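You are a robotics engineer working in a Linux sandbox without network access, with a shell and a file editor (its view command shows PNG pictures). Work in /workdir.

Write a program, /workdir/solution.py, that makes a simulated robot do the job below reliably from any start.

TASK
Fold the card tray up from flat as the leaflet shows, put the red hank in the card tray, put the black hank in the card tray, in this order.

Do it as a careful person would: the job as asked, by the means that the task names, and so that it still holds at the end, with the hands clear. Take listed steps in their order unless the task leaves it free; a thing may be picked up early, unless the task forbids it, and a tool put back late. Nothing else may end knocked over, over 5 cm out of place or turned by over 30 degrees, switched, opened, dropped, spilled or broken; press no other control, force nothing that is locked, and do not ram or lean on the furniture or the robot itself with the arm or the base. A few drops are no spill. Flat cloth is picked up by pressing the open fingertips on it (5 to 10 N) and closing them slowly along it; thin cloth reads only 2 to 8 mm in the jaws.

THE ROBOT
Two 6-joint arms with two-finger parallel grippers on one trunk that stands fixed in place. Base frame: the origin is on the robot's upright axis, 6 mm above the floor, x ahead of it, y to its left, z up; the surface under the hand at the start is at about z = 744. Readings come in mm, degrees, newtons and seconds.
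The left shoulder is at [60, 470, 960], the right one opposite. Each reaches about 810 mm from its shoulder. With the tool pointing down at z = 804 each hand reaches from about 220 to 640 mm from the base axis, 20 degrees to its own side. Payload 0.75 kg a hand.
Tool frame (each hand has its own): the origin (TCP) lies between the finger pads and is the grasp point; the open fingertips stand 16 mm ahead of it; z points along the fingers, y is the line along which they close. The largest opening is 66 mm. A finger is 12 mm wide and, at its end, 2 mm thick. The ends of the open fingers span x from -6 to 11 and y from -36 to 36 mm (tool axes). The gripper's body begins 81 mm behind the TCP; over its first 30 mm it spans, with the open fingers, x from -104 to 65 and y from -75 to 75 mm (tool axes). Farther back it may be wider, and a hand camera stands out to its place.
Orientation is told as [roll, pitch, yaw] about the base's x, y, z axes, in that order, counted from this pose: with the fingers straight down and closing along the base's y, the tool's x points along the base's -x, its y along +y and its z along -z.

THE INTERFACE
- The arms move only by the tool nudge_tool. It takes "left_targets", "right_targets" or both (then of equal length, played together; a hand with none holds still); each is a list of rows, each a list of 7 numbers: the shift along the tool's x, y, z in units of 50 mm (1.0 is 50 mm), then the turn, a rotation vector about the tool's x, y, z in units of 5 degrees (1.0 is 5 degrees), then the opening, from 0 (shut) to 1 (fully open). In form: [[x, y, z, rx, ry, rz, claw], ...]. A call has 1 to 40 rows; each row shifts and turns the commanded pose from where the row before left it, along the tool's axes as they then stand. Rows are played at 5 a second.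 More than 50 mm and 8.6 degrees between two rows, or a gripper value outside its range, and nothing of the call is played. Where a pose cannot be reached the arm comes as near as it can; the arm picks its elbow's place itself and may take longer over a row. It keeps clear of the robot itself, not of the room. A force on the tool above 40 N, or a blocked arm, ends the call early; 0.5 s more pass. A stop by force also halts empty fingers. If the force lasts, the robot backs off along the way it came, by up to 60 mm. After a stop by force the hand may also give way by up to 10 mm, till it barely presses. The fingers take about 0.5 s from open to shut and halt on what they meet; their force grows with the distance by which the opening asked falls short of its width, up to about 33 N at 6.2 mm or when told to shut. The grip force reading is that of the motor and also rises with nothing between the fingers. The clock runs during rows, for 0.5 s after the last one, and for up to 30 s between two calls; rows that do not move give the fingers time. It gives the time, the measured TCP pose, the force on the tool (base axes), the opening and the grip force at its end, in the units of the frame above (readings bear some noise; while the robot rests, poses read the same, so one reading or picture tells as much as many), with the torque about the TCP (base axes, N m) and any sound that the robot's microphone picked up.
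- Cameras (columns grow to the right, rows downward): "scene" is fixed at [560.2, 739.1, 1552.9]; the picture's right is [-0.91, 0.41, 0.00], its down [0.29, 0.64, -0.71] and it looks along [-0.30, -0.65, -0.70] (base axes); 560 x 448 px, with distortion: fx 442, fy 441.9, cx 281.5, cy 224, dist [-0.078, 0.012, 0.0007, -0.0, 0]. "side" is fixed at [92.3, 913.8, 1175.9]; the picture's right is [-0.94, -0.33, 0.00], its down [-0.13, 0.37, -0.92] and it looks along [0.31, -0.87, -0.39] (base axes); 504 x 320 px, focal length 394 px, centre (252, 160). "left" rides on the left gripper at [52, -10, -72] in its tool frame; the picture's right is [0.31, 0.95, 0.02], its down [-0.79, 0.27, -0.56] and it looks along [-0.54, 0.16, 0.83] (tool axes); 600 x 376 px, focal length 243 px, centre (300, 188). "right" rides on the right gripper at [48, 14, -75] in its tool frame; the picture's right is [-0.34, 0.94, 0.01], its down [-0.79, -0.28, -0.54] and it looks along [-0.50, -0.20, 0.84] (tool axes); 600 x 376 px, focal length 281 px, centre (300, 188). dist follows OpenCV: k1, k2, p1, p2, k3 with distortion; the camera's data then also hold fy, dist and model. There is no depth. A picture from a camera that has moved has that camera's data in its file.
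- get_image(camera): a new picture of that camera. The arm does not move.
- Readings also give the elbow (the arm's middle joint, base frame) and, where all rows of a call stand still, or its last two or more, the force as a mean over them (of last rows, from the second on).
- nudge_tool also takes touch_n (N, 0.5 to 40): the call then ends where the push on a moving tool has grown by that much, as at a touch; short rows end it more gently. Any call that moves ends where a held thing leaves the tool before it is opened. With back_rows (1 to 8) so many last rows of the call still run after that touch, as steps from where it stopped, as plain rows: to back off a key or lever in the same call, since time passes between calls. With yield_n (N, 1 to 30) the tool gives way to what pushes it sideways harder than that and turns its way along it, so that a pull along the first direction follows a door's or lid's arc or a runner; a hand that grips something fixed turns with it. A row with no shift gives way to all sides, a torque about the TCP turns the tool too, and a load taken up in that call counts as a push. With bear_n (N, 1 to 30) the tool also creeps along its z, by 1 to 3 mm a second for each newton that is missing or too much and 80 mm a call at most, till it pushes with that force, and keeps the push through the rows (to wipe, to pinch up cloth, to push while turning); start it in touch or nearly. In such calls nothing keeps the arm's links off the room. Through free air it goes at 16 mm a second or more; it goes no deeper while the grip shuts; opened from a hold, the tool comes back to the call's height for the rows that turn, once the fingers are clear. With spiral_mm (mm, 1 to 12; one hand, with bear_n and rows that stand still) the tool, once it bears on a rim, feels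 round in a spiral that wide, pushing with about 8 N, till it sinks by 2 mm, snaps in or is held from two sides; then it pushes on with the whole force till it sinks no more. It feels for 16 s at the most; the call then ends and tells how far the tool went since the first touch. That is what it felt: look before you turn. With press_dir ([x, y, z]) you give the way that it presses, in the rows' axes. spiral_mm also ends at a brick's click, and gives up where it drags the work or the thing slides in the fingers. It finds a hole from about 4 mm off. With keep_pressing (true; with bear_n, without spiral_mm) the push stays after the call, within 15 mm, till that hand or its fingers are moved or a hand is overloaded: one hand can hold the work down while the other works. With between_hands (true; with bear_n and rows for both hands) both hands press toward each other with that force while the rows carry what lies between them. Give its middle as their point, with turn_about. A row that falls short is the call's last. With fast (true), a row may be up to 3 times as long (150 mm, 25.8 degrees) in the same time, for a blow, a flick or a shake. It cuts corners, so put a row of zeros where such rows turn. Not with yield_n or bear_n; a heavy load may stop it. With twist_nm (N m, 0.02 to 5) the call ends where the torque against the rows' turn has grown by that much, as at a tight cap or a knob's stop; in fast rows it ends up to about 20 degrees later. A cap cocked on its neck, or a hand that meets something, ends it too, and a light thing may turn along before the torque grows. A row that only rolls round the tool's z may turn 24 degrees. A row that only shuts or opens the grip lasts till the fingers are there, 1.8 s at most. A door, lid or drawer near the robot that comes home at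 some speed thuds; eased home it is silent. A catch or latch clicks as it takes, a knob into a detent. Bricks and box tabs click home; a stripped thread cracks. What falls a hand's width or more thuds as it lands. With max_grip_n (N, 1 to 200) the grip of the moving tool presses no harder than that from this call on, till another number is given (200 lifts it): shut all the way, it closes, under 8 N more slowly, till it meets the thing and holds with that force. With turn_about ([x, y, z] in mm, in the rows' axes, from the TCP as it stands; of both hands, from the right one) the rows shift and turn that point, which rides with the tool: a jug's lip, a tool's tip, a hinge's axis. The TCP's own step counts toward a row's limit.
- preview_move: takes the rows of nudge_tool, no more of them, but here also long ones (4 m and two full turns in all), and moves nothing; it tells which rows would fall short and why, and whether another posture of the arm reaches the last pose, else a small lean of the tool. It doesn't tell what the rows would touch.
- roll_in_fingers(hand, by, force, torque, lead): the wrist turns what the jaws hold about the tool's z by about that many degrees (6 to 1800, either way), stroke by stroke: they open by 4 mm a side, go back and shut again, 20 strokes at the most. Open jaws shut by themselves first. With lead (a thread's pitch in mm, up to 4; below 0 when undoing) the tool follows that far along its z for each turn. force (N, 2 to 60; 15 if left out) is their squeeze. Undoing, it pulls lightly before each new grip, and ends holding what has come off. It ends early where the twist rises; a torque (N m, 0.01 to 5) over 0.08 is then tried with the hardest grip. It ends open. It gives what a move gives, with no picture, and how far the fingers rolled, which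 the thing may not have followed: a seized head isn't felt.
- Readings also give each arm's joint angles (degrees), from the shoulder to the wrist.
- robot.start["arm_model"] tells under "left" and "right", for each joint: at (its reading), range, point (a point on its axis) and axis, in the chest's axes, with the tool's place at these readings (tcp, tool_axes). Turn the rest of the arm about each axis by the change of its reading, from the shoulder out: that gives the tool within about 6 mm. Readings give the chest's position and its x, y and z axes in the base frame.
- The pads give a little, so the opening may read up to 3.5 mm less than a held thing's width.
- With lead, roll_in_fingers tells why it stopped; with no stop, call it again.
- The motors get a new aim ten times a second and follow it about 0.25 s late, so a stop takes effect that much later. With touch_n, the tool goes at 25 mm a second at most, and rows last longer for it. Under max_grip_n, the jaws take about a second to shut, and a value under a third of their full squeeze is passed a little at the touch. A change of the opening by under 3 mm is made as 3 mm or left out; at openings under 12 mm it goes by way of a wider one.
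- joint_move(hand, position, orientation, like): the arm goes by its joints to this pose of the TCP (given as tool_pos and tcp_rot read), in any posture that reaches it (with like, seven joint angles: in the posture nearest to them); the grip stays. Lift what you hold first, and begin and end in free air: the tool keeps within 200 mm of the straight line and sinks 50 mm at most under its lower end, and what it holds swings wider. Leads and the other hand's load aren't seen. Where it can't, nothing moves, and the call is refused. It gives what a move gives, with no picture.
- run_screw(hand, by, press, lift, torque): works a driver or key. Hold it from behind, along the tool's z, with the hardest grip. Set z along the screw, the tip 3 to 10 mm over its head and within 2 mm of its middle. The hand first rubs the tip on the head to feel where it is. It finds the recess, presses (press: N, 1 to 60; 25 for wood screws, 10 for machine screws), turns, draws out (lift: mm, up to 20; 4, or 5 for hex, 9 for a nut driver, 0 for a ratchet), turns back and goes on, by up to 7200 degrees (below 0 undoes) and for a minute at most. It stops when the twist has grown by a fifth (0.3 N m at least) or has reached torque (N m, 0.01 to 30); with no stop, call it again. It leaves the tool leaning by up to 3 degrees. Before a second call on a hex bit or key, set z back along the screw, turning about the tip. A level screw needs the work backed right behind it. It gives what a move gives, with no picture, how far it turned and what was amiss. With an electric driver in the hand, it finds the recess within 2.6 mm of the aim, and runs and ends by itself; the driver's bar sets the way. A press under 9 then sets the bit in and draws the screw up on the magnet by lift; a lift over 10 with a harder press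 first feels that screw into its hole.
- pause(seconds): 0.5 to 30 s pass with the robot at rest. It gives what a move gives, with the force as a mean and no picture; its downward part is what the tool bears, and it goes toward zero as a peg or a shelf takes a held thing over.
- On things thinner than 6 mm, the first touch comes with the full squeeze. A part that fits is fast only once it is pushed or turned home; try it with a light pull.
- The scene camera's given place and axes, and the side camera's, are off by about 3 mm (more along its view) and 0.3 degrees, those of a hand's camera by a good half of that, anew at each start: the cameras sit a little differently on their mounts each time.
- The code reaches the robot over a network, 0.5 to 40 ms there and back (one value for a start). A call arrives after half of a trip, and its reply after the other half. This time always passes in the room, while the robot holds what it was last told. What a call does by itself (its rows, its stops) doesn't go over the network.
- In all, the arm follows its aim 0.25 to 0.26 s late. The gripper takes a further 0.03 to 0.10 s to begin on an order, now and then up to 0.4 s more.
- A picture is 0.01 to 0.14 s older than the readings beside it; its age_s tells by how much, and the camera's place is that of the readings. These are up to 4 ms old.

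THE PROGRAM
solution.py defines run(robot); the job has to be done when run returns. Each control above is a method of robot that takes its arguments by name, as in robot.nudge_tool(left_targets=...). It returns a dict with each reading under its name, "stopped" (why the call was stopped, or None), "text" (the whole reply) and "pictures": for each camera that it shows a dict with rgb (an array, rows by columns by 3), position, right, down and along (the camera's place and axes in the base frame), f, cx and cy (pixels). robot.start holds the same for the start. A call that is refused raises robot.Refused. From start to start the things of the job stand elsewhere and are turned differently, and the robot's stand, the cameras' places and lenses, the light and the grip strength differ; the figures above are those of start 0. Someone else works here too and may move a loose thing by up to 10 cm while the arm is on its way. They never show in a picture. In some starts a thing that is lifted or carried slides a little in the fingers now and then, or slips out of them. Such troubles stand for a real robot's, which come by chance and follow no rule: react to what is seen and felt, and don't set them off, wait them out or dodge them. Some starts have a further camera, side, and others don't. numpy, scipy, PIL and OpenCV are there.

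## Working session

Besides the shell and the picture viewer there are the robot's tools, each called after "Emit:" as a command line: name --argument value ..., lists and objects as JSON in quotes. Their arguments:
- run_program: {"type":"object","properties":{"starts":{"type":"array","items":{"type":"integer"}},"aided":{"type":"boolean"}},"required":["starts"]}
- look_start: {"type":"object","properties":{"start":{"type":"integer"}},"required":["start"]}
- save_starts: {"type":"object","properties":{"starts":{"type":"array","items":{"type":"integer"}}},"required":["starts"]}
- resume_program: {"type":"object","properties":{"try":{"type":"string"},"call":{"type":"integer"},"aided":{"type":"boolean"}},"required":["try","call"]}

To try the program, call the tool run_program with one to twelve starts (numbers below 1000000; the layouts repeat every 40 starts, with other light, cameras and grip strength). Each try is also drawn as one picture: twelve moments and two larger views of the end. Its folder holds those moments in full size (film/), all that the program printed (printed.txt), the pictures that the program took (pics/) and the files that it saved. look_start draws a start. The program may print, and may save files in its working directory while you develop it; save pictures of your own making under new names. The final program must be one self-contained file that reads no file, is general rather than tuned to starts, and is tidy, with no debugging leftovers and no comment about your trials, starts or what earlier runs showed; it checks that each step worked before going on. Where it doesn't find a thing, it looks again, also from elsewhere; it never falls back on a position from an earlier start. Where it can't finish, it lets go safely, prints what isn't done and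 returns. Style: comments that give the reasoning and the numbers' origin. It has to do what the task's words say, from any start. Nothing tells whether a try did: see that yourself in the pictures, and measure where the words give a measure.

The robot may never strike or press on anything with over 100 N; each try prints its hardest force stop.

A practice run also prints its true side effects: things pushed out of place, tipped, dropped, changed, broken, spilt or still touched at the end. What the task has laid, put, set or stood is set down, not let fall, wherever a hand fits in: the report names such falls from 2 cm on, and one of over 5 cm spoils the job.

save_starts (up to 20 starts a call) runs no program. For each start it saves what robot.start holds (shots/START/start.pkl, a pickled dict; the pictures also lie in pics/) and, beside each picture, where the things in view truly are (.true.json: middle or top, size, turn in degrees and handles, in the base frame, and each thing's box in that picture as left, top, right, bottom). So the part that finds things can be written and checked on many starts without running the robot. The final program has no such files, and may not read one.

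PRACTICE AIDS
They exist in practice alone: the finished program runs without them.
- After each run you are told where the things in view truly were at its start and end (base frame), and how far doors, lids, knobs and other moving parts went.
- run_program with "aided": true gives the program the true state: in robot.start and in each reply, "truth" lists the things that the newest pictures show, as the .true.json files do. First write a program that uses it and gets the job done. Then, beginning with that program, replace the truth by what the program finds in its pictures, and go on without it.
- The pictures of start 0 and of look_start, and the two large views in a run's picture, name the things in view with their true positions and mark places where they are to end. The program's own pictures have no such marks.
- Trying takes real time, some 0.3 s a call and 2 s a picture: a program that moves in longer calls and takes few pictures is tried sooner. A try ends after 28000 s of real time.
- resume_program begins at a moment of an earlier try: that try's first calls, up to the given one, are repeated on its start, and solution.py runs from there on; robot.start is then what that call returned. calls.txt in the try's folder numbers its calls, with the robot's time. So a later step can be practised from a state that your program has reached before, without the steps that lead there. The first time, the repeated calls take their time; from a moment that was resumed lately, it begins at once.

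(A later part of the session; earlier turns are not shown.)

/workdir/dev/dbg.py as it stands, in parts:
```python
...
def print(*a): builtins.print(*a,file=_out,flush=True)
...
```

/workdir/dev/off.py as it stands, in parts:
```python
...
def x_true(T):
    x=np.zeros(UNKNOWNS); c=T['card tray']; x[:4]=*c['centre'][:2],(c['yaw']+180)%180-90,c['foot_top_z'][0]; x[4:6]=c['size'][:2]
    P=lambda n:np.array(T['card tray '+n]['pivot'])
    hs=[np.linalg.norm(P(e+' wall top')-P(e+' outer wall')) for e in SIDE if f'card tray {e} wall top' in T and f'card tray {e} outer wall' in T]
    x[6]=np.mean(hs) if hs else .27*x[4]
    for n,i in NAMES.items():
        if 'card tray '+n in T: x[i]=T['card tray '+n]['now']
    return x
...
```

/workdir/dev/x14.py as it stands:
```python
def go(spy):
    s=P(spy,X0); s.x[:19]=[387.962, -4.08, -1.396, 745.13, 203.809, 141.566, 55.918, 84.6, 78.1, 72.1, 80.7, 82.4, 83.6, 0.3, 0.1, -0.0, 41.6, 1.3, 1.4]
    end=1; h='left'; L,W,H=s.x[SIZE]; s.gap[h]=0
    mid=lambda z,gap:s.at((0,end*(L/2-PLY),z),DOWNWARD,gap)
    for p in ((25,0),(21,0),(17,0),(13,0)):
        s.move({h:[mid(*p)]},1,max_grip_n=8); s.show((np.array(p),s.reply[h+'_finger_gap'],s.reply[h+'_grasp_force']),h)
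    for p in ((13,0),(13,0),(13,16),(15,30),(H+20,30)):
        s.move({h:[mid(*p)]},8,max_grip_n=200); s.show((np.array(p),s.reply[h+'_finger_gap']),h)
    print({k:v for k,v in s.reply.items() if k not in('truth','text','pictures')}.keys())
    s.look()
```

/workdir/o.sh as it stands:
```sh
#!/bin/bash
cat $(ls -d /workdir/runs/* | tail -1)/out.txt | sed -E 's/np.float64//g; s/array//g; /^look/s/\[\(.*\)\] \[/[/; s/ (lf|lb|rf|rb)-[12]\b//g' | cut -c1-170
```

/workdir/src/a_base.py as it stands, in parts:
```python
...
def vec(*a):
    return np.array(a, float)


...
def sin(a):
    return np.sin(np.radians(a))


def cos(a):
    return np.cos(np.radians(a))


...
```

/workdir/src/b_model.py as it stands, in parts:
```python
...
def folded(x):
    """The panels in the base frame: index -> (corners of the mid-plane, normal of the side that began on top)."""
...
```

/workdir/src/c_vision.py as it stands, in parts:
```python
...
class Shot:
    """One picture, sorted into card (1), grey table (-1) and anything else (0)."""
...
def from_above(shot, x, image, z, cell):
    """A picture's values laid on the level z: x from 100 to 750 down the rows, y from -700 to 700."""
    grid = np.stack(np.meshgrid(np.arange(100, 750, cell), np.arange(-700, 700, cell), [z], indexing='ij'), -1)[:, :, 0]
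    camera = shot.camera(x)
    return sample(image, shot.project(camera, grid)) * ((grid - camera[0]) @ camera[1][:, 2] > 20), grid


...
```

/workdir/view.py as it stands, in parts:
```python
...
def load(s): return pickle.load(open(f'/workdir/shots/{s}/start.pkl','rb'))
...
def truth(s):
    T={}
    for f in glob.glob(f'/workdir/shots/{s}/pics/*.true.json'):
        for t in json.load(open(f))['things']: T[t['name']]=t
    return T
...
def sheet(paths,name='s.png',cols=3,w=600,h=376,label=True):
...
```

Emit:
resume_program --try "046_start0" --call 321 --aided true

```text
start 0: the program ran to its end; ended at 618 s after 13 calls; force stops 0; side effects: lead tray is still touched; picture: runs/047_start0/film.png
truly, at the start (base frame, mm): card tray middle [456.0, -8.0, 746.0], turned -98.0 degrees; red hank middle [319.0, 414.0, 756.0], turned -129.0 degrees; card tray inside top [460.0, -9.0, 747.0], turned -98.0 degrees; black hank middle [429.0, -391.0, 756.0], turned -161.0 degrees; card tray left front ear middle [376.0, 134.0, 746.0], turned to 0.0 degrees (shut 90.0, open 0.0); card tray left inner wall middle [482.0, 181.0, 746.0], turned to 0.0 degrees (shut 90.0, open 0.0); card tray left wall top middle [478.0, 151.0, 746.0], turned to 0.0 degrees (shut 90.0, open 0.0); card tray left outer wall middle [473.0, 120.0, 746.0], turned to 0.0 degrees (shut 90.0, open 0.0); card tray front wall middle [357.0, 5.0, 746.0], turned to 0.0 degrees (shut 90.0, open 0.0); card tray right front ear middle [340.0, -124.0, 746.0], turned to 0.0 degrees (shut 90.0, open 0.0); card tray left back ear middle [571.0, 108.0, 746.0], turned to 0.0 degrees (shut 90.0, open 0.0); card tray right outer wall middle [438.0, -137.0, 746.0], turned to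 0.0 degrees (shut 90.0, open 0.0); card tray right wall top middle [434.0, -168.0, 746.0], turned to 0.0 degrees (shut 90.0, open 0.0); card tray right inner wall middle [430.0, -198.0, 746.0], turned to 0.0 degrees (shut 90.0, open 0.0); card tray back wall middle [555.0, -22.0, 746.0], turned to 0.0 degrees (shut 90.0, open 0.0); card tray right back ear middle [536.0, -151.0, 746.0], turned to 0.0 degrees (shut 90.0, open 0.0)
truly, at the end (base frame, mm): card tray middle [391.0, -5.0, 746.0], turned -92.0 degrees; red hank middle [319.0, 414.0, 756.0], turned -129.0 degrees; card tray inside top [395.0, -5.0, 747.0], turned -92.0 degrees; black hank middle [429.0, -391.0, 756.0], turned -161.0 degrees; card tray left wall top middle [395.0, 94.0, 802.0], turned to 80.5 degrees (shut 90.0, open 0.0); card tray left inner wall middle [395.0, 90.0, 775.0], turned to 98.7 degrees (shut 90.0, open 0.0); card tray left outer wall middle [395.0, 97.0, 774.0], turned to 89.6 degrees (shut 90.0, open 0.0); card tray left back ear middle [436.0, 92.0, 774.0], turned to 89.6 degrees (shut 90.0, open 0.0); card tray back wall middle [464.0, -7.0, 774.0], turned to 87.7 degrees (shut 90.0, open 0.0); card tray right back ear middle [428.0, -109.0, 774.0], turned to 82.4 degrees (shut 90.0, open 0.0); card tray front wall middle [318.0, -2.0, 774.0], turned to 87.7 degrees (shut 90.0, open 0.0); card tray right front ear middle [345.0, -111.0, 774.0], turned to 72.1 degrees (shut 90.0, open 0.0); card tray right outer wall middle [386.0, -134.0, 746.0], turned to 0.6 degrees (shut 90.0, open 0.0); card tray right inner wall middle [384.0, -196.0, 747.0], turned to -0.0 degrees (shut 90.0, open 0.0); leaflet middle [734.0, -10.0, 877.0], turned -93.0 degrees
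truly, parts that move: card tray left front ear turns from 90 (shut) to 0 (open) degrees: 0 at the start, 0 to 0 on the way, 0 at the end; card tray left inner wall turns from 90 (shut) to 0 (open) degrees: 0 at the start, 0 to 110.7 on the way, 98.7 at the end; card tray left wall top turns from 90 (shut) to 0 (open) degrees: 0 at the start, 0 to 98.4 on the way, 80.5 at the end; card tray left outer wall turns from 90 (shut) to 0 (open) degrees: 0 at the start, 0 to 90.4 on the way, 89.6 at the end; card tray front wall turns from 90 (shut) to 0 (open) degrees: 0 at the start, 0 to 87.7 on the way, 87.7 at the end; card tray right front ear turns from 90 (shut) to 0 (open) degrees: 0 at the start, 0 to 72.1 on the way, 72.1 at the end; card tray left back ear turns from 90 (shut) to 0 (open) degrees: 0 at the start, 0 to 90 on the way, 89.6 at the end; card tray right outer wall turns from 90 (shut) to 0 (open) degrees: 0 at the start, 0 to 0.6 on the way, 0.6 at the end
```

```bash
cd /workdir && bash o.sh
```

```text
(([25,  0]), 8.9, 9.0) 1 [ 0.1 98.7 25.8] [-1. -5. -2.] F86 B85 lb90 rf72 rb82 Lo90 Lt70 Li110 | 391,-4,746 y-2 t0
(([21,  0]), 8.9, 9.4) 2 [ 0.7 98.7 25.2] [-12.   8.   6.] F86 B85 lb90 rf72 rb82 Lo90 Lt73 Li107 | 391,-4,746 y-2 t0
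   >> 3 ['heard: click, click']
(([17,  0]), 9.2, 9.8) 3 [ 4.9 98.2 22.5] [-9.  6. 10.] F87 B87 lb90 rf72 rb82 Lo90 Lt79 Li101 | 391,-5,746 y-2 t0
(([13,  0]), 9.5, 7.1) 4 [ 8.7 98.5 16.4] [-2.  2.  9.] F88 B88 lb90 rf72 rb82 Lo90 Lt80 Li101 | 391,-5,746 y-2 t0
(([13,  0]), 8.4) 5 [ 8.6 98.4 16.1] [ 2. -2.  8.] F88 B88 lb90 rf72 rb82 Lo90 Lt80 Li101 | 391,-5,746 y-2 t0
(([13,  0]), 8.4) 6 [ 8.5 98.4 16.1] [ 14. -11.  12.] F88 B88 lb90 rf72 rb82 Lo90 Lt80 Li100 | 391,-5,746 y-2 t0
(([13, 16]), 16.5) 7 [-13.9 101.1   2. ] [ 1. -0.  1.] F88 B88 lb90 rf72 rb82 Lo90 Lt80 Li99 | 391,-5,746 y-2 t0
(([15, 30]), 30.5) 8 [ -2.4 102.4  10.6] [-3.  3.  2.] F88 B88 lb90 rf72 rb82 Lo90 Lt80 Li99 | 391,-5,746 y-2 t0
(([75.9, 30. ]), 30.5) 9 [ 1.6 98.  77.2] [ 3. -2. -2.] F88 B88 lb90 rf72 rb82 Lo90 Lt80 Li99 | 391,-5,746 y-2 t0
dict_keys(['stopped', 'time', 'left_tool_pos', 'left_tcp_rot', 'left_wrist_force', 'left_wrist_torque', 'left_finger_gap', 'left_grasp_force', 'left_joint angles', 'left_
look 13 [389.71, -4.62, -2.06] [0, 0, 6, 6] F88 B88 lb90 rf72 rb82 Lo90 Lt80 Li99 | 391,-5,746 y-2 t0
```

```bash
cd /workdir
tail -2 runs/047_start0/out.txt | head -1; cat > tmp/lay.py <<'E'
exec(open('/workdir/dev/off.py').read())
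ims=[]
for s in range(40):
    st=load(s); T=truth(s); x=x_true(T)
    sh=Shot('scene',st['pictures']['scene'],st,{})
    im=np.dstack([from_above(sh,x,st['pictures']['scene']['rgb'][...,k].astype(float),x[3],5)[0] for k in range(3)]).astype(np.uint8).copy()
    P=lambda p:np.round((np.array(p)[...,1::-1]-(-700,100))/5).astype(np.int32)
    y=x.copy(); y[:3]=385,0,0
    for c,n in folded(y).values(): cv2.polylines(im,[P(c)],True,(0,0,255),1)
    im=np.ascontiguousarray(im[::-1,::-1][:,20:-20]); cv2.putText(im,str(s),(2,12),0,.45,(255,255,0),1); ims.append(im)
sheet(ims,cols=6,w=300,h=163)
E
python3 tmp/lay.py
```

```text
dict_keys(['stopped', 'time', 'left_tool_pos', 'left_tcp_rot', 'left_wrist_force', 'left_wrist_torque', 'left_finger_gap', 'left_grasp_force', 'left_joint angles', 'left_elbow', 'right_tool_pos', 'right_tcp_rot', 'right_wrist_force', 'right_still pressing with', 'right_wrist_torque', 'right_finger_gap', 'right_grasp_force', 'right_joint angles', 'right_elbow', "left joints allow a turn about the tool's z of", 'chest position', 'chest axes'])
```

View /workdir/tmp/s.png

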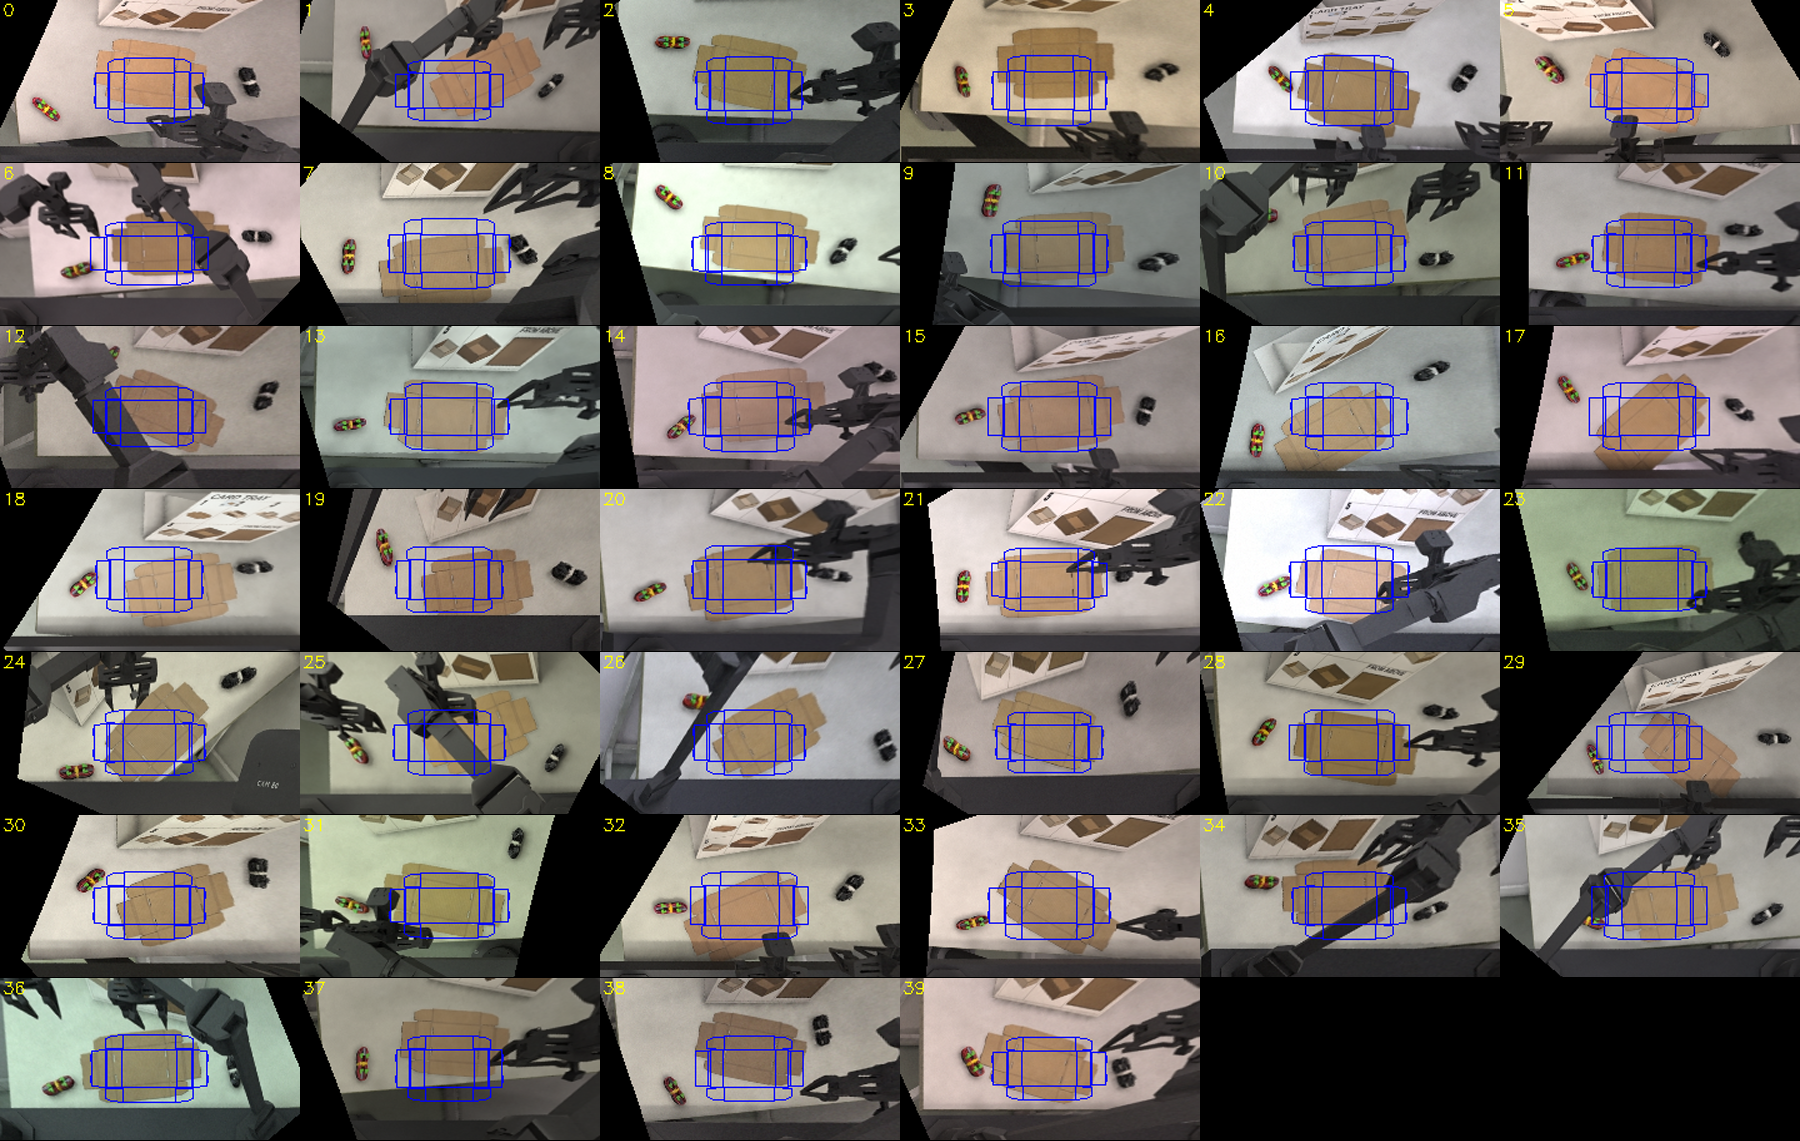

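```bash
cd /workdir
cat > tmp/lay2.py <<'E'
exec(open('/workdir/dev/off.py').read())
print(truth(21).get('leaflet'),truth(21).get('red hank'), [k for k in truth(21) if 'tray' not in k])
for s in range(40):
    T=truth(s); x=x_true(T); P=np.concatenate([c for c,_ in folded(x).values()])[:,:2]
    o=f"{s} {x[:3].round()} L{x[4]:.0f} W{x[5]:.0f} H{x[6]:.0f}"
    for n in('red hank','black hank'):
        if n in T: o+=f" {np.array(T[n]['size'][:2]).round()}"
    if 'leaflet' in T:
        l=T['leaflet']; c=np.array(l['centre']); n=vec(cos(l['yaw']+90),sin(l['yaw']+90)); o+=f" leaf yaw{l['yaw']+90:.0f} gap{((c[:2]-P)@n).min():.0f}"
    print(o.replace('. ',' ').replace('.]',']'), load(s)['pictures']['scene']['position'].round(-1).astype(int) if s%3==0 else '', 'side' in load(s)['pictures'] and 'S' or '')
E
python3 tmp/lay2.py
```

```text
None {'name': 'red hank', 'centre': [358.0, 352.0, 756.0], 'size': [126.0, 45.0, 23.0], 'yaw': -6.0, 'tilt': 0, 'foot_top_z': [745.0, 768.0], 'box': [430, 1, 540, 141]} ['red hank', 'black hank']
0 [456  -8  -8] L203 W144 H56 [126  45] [126  45] [ 560  740 1550] S
1 [ 444 -141   25] L211 W138 H52 [119  43] [119  43]  S
2 [451  11 -11] L199 W156 H55 [130  47] [130  47]  S
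3 [500 -20   2] L197 W154 H63 [121  43] [121  43] [ 800  960 1650] S
4 [372 -37 -15] L209 W156 H63 [128  46] [128  46]  S
5 [386  10 -21] L223 W140 H59 [132  48] [132  48]  S
6 [424 -84   2] L230 W138 H57 [123  44] [123  44] [-180 -580 1970] S
7 [314  37   7] L227 W153 H62 [133  48] [133  48]  S
8 [434 -30  -8] L223 W141 H56 [125  45] [125  45]  S
9 [413 -55   3] L236 W154 H55 [132  47] [132  47] leaf yaw5 gap181 [ 560 1010 1470] S
10 [447  -6  12] L216 W148 H55 [134  48] [134  48]  S
11 [404 -43  -5] L206 W150 H60 [129  46] [129  46]  S
12 [413 -61 -23] L232 W132 H52 [123  44] [123  44] leaf yaw-5 gap180 [ 130  860 1600] S
13 [390  18  -7] L222 W145 H61 [120  43] [120  43]  S
14 [437 -59   5] L227 W151 H63 [126  45] [126  45]  S
15 [398 -43   9] L238 W157 H60 [120  43] [120  43] [ 790  820 1780] S
16 [320  69  29] L213 W151 H60 [130  47] [130  47]  S
17 [344  -8  40] L237 W154 H58 [121  43] [121  43]  S
18 [ 347 -134   10] L205 W154 H53 [129  46] [129  46] leaf yaw-2 gap140 [ 630  540 1520] S
19 [ 354 -110    8] L198 W154 H55 [130  47] [130  47]  S
20 [374  26  11] L212 W157 H58 [125  45] [125  45]  S
21 [367  19   3] L233 W142 H54 [126  45] [126  45] [ 250  790 1380] S
22 [353 -31 -13] L216 W146 H63 [139  50] [139  50]  S
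23 [385 -21   4] L234 W147 H53 [124  45] [124  45]  S
24 [406 -26  44] L211 W150 H56 [139  50] [139  50] leaf yaw51 gap202 [-270  220 1730] S
25 [ 431 -123   20] L203 W147 H57 [126  45] [126  45]  S
26 [422 -76  27] L211 W146 H56 [126  45] [126  45] leaf yaw4 gap159  S
27 [420  13 -18] L204 W138 H53 [121  43] [121  43] [-260  420 1420] S
28 [359 -20 -10] L229 W144 H60 [124  45] [124  45]  S
29 [ 335 -168  -36] L200 W136 H52 [122  44] [122  44] leaf yaw15 gap108  S
30 [387 -97  17] L205 W151 H58 [121  44] [121  44] [ 640  680 1340] S
31 [402  26 -10] L235 W140 H58 [125  45] [125  45]  S
32 [341  25  22] L238 W156 H56 [130  47] [130  47]  S
33 [377 -31 -30] L223 W143 H63 [122  44] [122  44] [ 350  780 1380] S
34 [448  27   1] L217 W150 H58 [126  45] [126  45] leaf yaw2 gap108  S
35 [ 401 -117   11] L217 W155 H58 [133  48] [133  48]  S
36 [393  21   6] L219 W151 H59 [124  45] [124  45] [-390 -500 1830] S
37 [484 -21  -4] L197 W152 H54 [130  47] [130  47]  S
38 [468  -5 -11] L206 W149 H53 [124  45] [124  45]  S
39 [400  46 -17] L217 W139 H56 [126  45] [126  45] [  20 1010 1530] S
```

```bash
cd /workdir && cat mk.sh o.sh && wc -l src/*.py dev/p*.py dev/dbg.py dev/off.py
```

```text
#!/bin/bash
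cd /workdir; cat src/*.py dev/dbg.py dev/x0.py dev/p0.py dev/p1.py dev/p2.py dev/$1.py > solution.py
#!/bin/bash
cat $(ls -d /workdir/runs/* | tail -1)/out.txt | sed -E 's/np.float64//g; s/array//g; /^look/s/\[\(.*\)\] \[/[/; s/ (lf|lb|rf|rb)-[12]\b//g' | cut -c1-170
  106 src/a_base.py
   76 src/b_model.py
  210 src/c_vision.py
  146 src/d_motion.py
   54 src/e_look.py
  108 dev/p0.py
   67 dev/p1.py
   26 dev/p2.py
   36 dev/dbg.py
   24 dev/off.py
  853 total
```

```bash
cd /workdir && cat src/a_base.py src/b_model.py
```

```text
import re

import cv2
import numpy as np
from scipy.ndimage import map_coordinates
from scipy.spatial.transform import Rotation


class Failed(Exception):
    """A step could not be done."""


# ---------------------------------------------------------------- geometry (mm, degrees)

def vec(*a):
    return np.array(a, float)


def unit(v):
    return v / np.maximum(np.linalg.norm(v, axis=-1, keepdims=True), 1e-9)


def sin(a):
    return np.sin(np.radians(a))


def cos(a):
    return np.cos(np.radians(a))


def rot_x(a):
    c, s = cos(a), sin(a)
    return np.array([[1, 0, 0], [0, c, -s], [0, s, c]])


def rot_y(a):
    c, s = cos(a), sin(a)
    return np.array([[c, 0, s], [0, 1, 0], [-s, 0, c]])


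def rot_z(a):
    c, s = cos(a), sin(a)
    return np.array([[c, -s, 0], [s, c, 0], [0, 0, 1]])


def rot(turn):
    return cv2.Rodrigues(np.radians(turn))[0]


def turn_of(R):
    return Rotation.from_matrix(R).as_rotvec(degrees=True)


UP = vec(0, 0, 1)
DOWNWARD = np.diag([-1.0, 1, -1])  # the tool's axes at roll = pitch = yaw = 0


# ---------------------------------------------------------------- the arms

SIDE = {'left': 1, 'right': -1}
# Link lengths as robot.start["arm_model"] gives them; the upper arm is cranked.
UPPER_ARM, FOREARM, HAND = vec(59.55, 0, 300), 300.0, 199.74
FLANGE = np.array([[0, 0, 1.0], [0, 1, 0], [-1, 0, 0]])
JOINT_MIN, JOINT_MAX = vec(-175, -104, 2, -175, -105, -175), vec(175, 70, 178, 175, 126, 175)


def shoulder(hand):
    return vec(60, 470 * SIDE[hand], 960)


def forward(hand, q):
    """The tool's place and axes at joint angles q. The left arm's rolls count mirrored."""
    m = -SIDE[hand]
    upper = rot_z(m * q[0]) @ rot_y(q[1])
    fore = upper @ rot_y(q[2] - 90)
    last = fore @ rot_x(m * q[3]) @ rot_y(q[4]) @ rot_x(m * q[5])
    return shoulder(hand) + upper @ UPPER_ARM + fore[:, 0] * FOREARM + last[:, 0] * HAND, last @ FLANGE


def inverse(hand, p, R):
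    """The joint angles, elbow up, for a tool pose; None if it is too far."""
    m = -SIDE[hand]
    d = p - R[:, 2] * HAND - shoulder(hand)
    span, upper = np.linalg.norm(d), np.linalg.norm(UPPER_ARM)
    if span > upper + FOREARM - 1:
        return None
    yaw, rise = np.degrees([np.arctan2(d[1], d[0]), np.arcsin(d[2] / span)])
    at_shoulder, at_wrist = (np.degrees(np.arccos((a * a + span ** 2 - b * b) / (2 * a * span)))
                             for a, b in ((upper, FOREARM), (FOREARM, upper)))
    lift = 90 - rise - at_shoulder - np.degrees(np.arctan2(UPPER_ARM[0], UPPER_ARM[2]))
    pitch = at_wrist - rise
    M = (rot_z(yaw) @ rot_y(pitch)).T @ R @ FLANGE.T
    roll, bend, spin = np.degrees([np.arctan2(M[1, 0], -M[2, 0]), np.arccos(np.clip(M[0, 0], -1, 1)),
                                   np.arctan2(M[0, 1], M[0, 2])])
    return vec(m * yaw, lift, pitch - lift + 90, m * roll, bend, m * spin)


def read_pose(reply, hand):
    R = Rotation.from_euler('xyz', reply[hand + '_tcp_rot'], degrees=True).as_matrix()
    return np.array(reply[hand + '_tool_pos'], float), R @ DOWNWARD


def read_joints(reply, hand):
    return np.delete(np.array(reply[hand + '_joint angles'], float), 2)  # the third is always 0


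# ---------------------------------------------------------------- the model of tray, cameras and arms
# All that is estimated lies in one vector x. Tray axes: X across the tray, away from the robot, Y along
# it to the left, Z up, from the table under the middle of its floor. `side` is -1 for the long wall
# next to the robot and 1 for the far one; `end` is 1 for the left end and -1 for the right one.

SIGNS = (-1, 1)
PLACE, TABLE, SIZE = [0, 1, 2], [3], [4, 5, 6]  # x, y, yaw; table height; length, width, wall height
WALL = {-1: 7, 1: 8}  # crease angles, 0 when flat
EAR = {(-1, -1): 9, (-1, 1): 10, (1, -1): 11, (1, 1): 12}
OUTER, TOP, INNER = {-1: 13, 1: 16}, {-1: 14, 1: 17}, {-1: 15, 1: 18}
FLOOR = 6  # panels go by the index of their crease; the floor has none
MOUNT = {name: list(range(19 + 6 * i, 25 + 6 * i)) for i, name in enumerate(('scene', 'side', 'left', 'right'))}
ZERO = {'left': list(range(43, 49)), 'right': list(range(49, 55))}  # true joint angles less their readings
UNKNOWNS = 55

CARD = 3.0  # thickness
PLY = 3.4  # outer wall, ear and inner wall come to lie this far apart


def blank(x):
    """Each panel of the flat blank as (index, parent, point on its crease, the crease's axis, outline).

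    The cut's proportions are measured on rectified close views of the blank. Outlines run anticlockwise.
    """
    length, width, height = x[SIZE]
    l, w = length / 2, width / 2
    root, tip = l - PLY, l - PLY + 0.47 * width
    top, hem = l + height, l + 2 * height + PLY

    def strip(y0, y1, w0, w1):
        return [(-w0, y0), (w0, y0), (w1, y1), (-w1, y1)]

    def mirrored(outline, side, end):
        return (np.array(outline) * (side, end))[::side * end]

    panels = [(FLOOR, None, None, None, np.array(strip(-l, l, w, w)))]
    for side in SIGNS:
        outline = [(w, -root), (w + height, -root), (w + height, root), (w, root)]
        panels.append((WALL[side], FLOOR, (side * w, 0), (0, -side), mirrored(outline, side, 1)))
        for end in SIGNS:
            outline = [(w + 2.5, root), (w + height - 2, root), (w + height - 4, tip - 26),
                       (w + height - 17, tip), (w + 7.5, tip), (w + 3.5, tip - 4)]
            panels.append((EAR[side, end], WALL[side], (0, end * root), (end, 0), mirrored(outline, side, end)))
    for end in SIGNS:
        for index, parent, outline in ((OUTER[end], FLOOR, strip(l, top, w + 1.5, w + 1.5)),
                                       (TOP[end], OUTER[end], strip(top, top + 2 * PLY, w - 2.5, w - 2.5)),
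                                       (INNER[end], TOP[end], strip(top + 2 * PLY, hem, w - 2.5, w - 3.5))):
            panels.append((index, parent, (0, end * outline[0][1]), (end, 0), mirrored(outline, 1, end)))
        for side in SIGNS:
            tab = np.array(strip(hem, hem + CARD, 0.093 * width, 0.085 * width)) + (0.275 * width, 0)
            panels.append((('tab', side, end), INNER[end], None, None, mirrored(tab, side, end)))
    return panels


def folded(x):
    """The panels in the base frame: index -> (corners of the mid-plane, normal of the side that began on top)."""
    frames = {FLOOR: (rot_z(x[2]), vec(x[0], x[1], x[3] + CARD / 2))}
    out = {}
    for index, parent, point, axis, outline in blank(x):
        R, t = frames[parent or FLOOR]
        if axis:
            fold = rot_x(axis[0] * x[index]) if axis[0] else rot_y(axis[1] * x[index])
            point = vec(*point, 0)
            R, t = frames[index] = R @ fold, t + R @ (point - fold @ point)
        out[index] = outline @ R[:, :2].T + t, R[:, 2]
    return out


def to_base(x, *p):
    return rot_z(x[2]) @ np.ravel(p) + x[[0, 1, 3]]


def to_tray(x, p):
    return (p - x[[0, 1, 3]]) @ rot_z(x[2])
```

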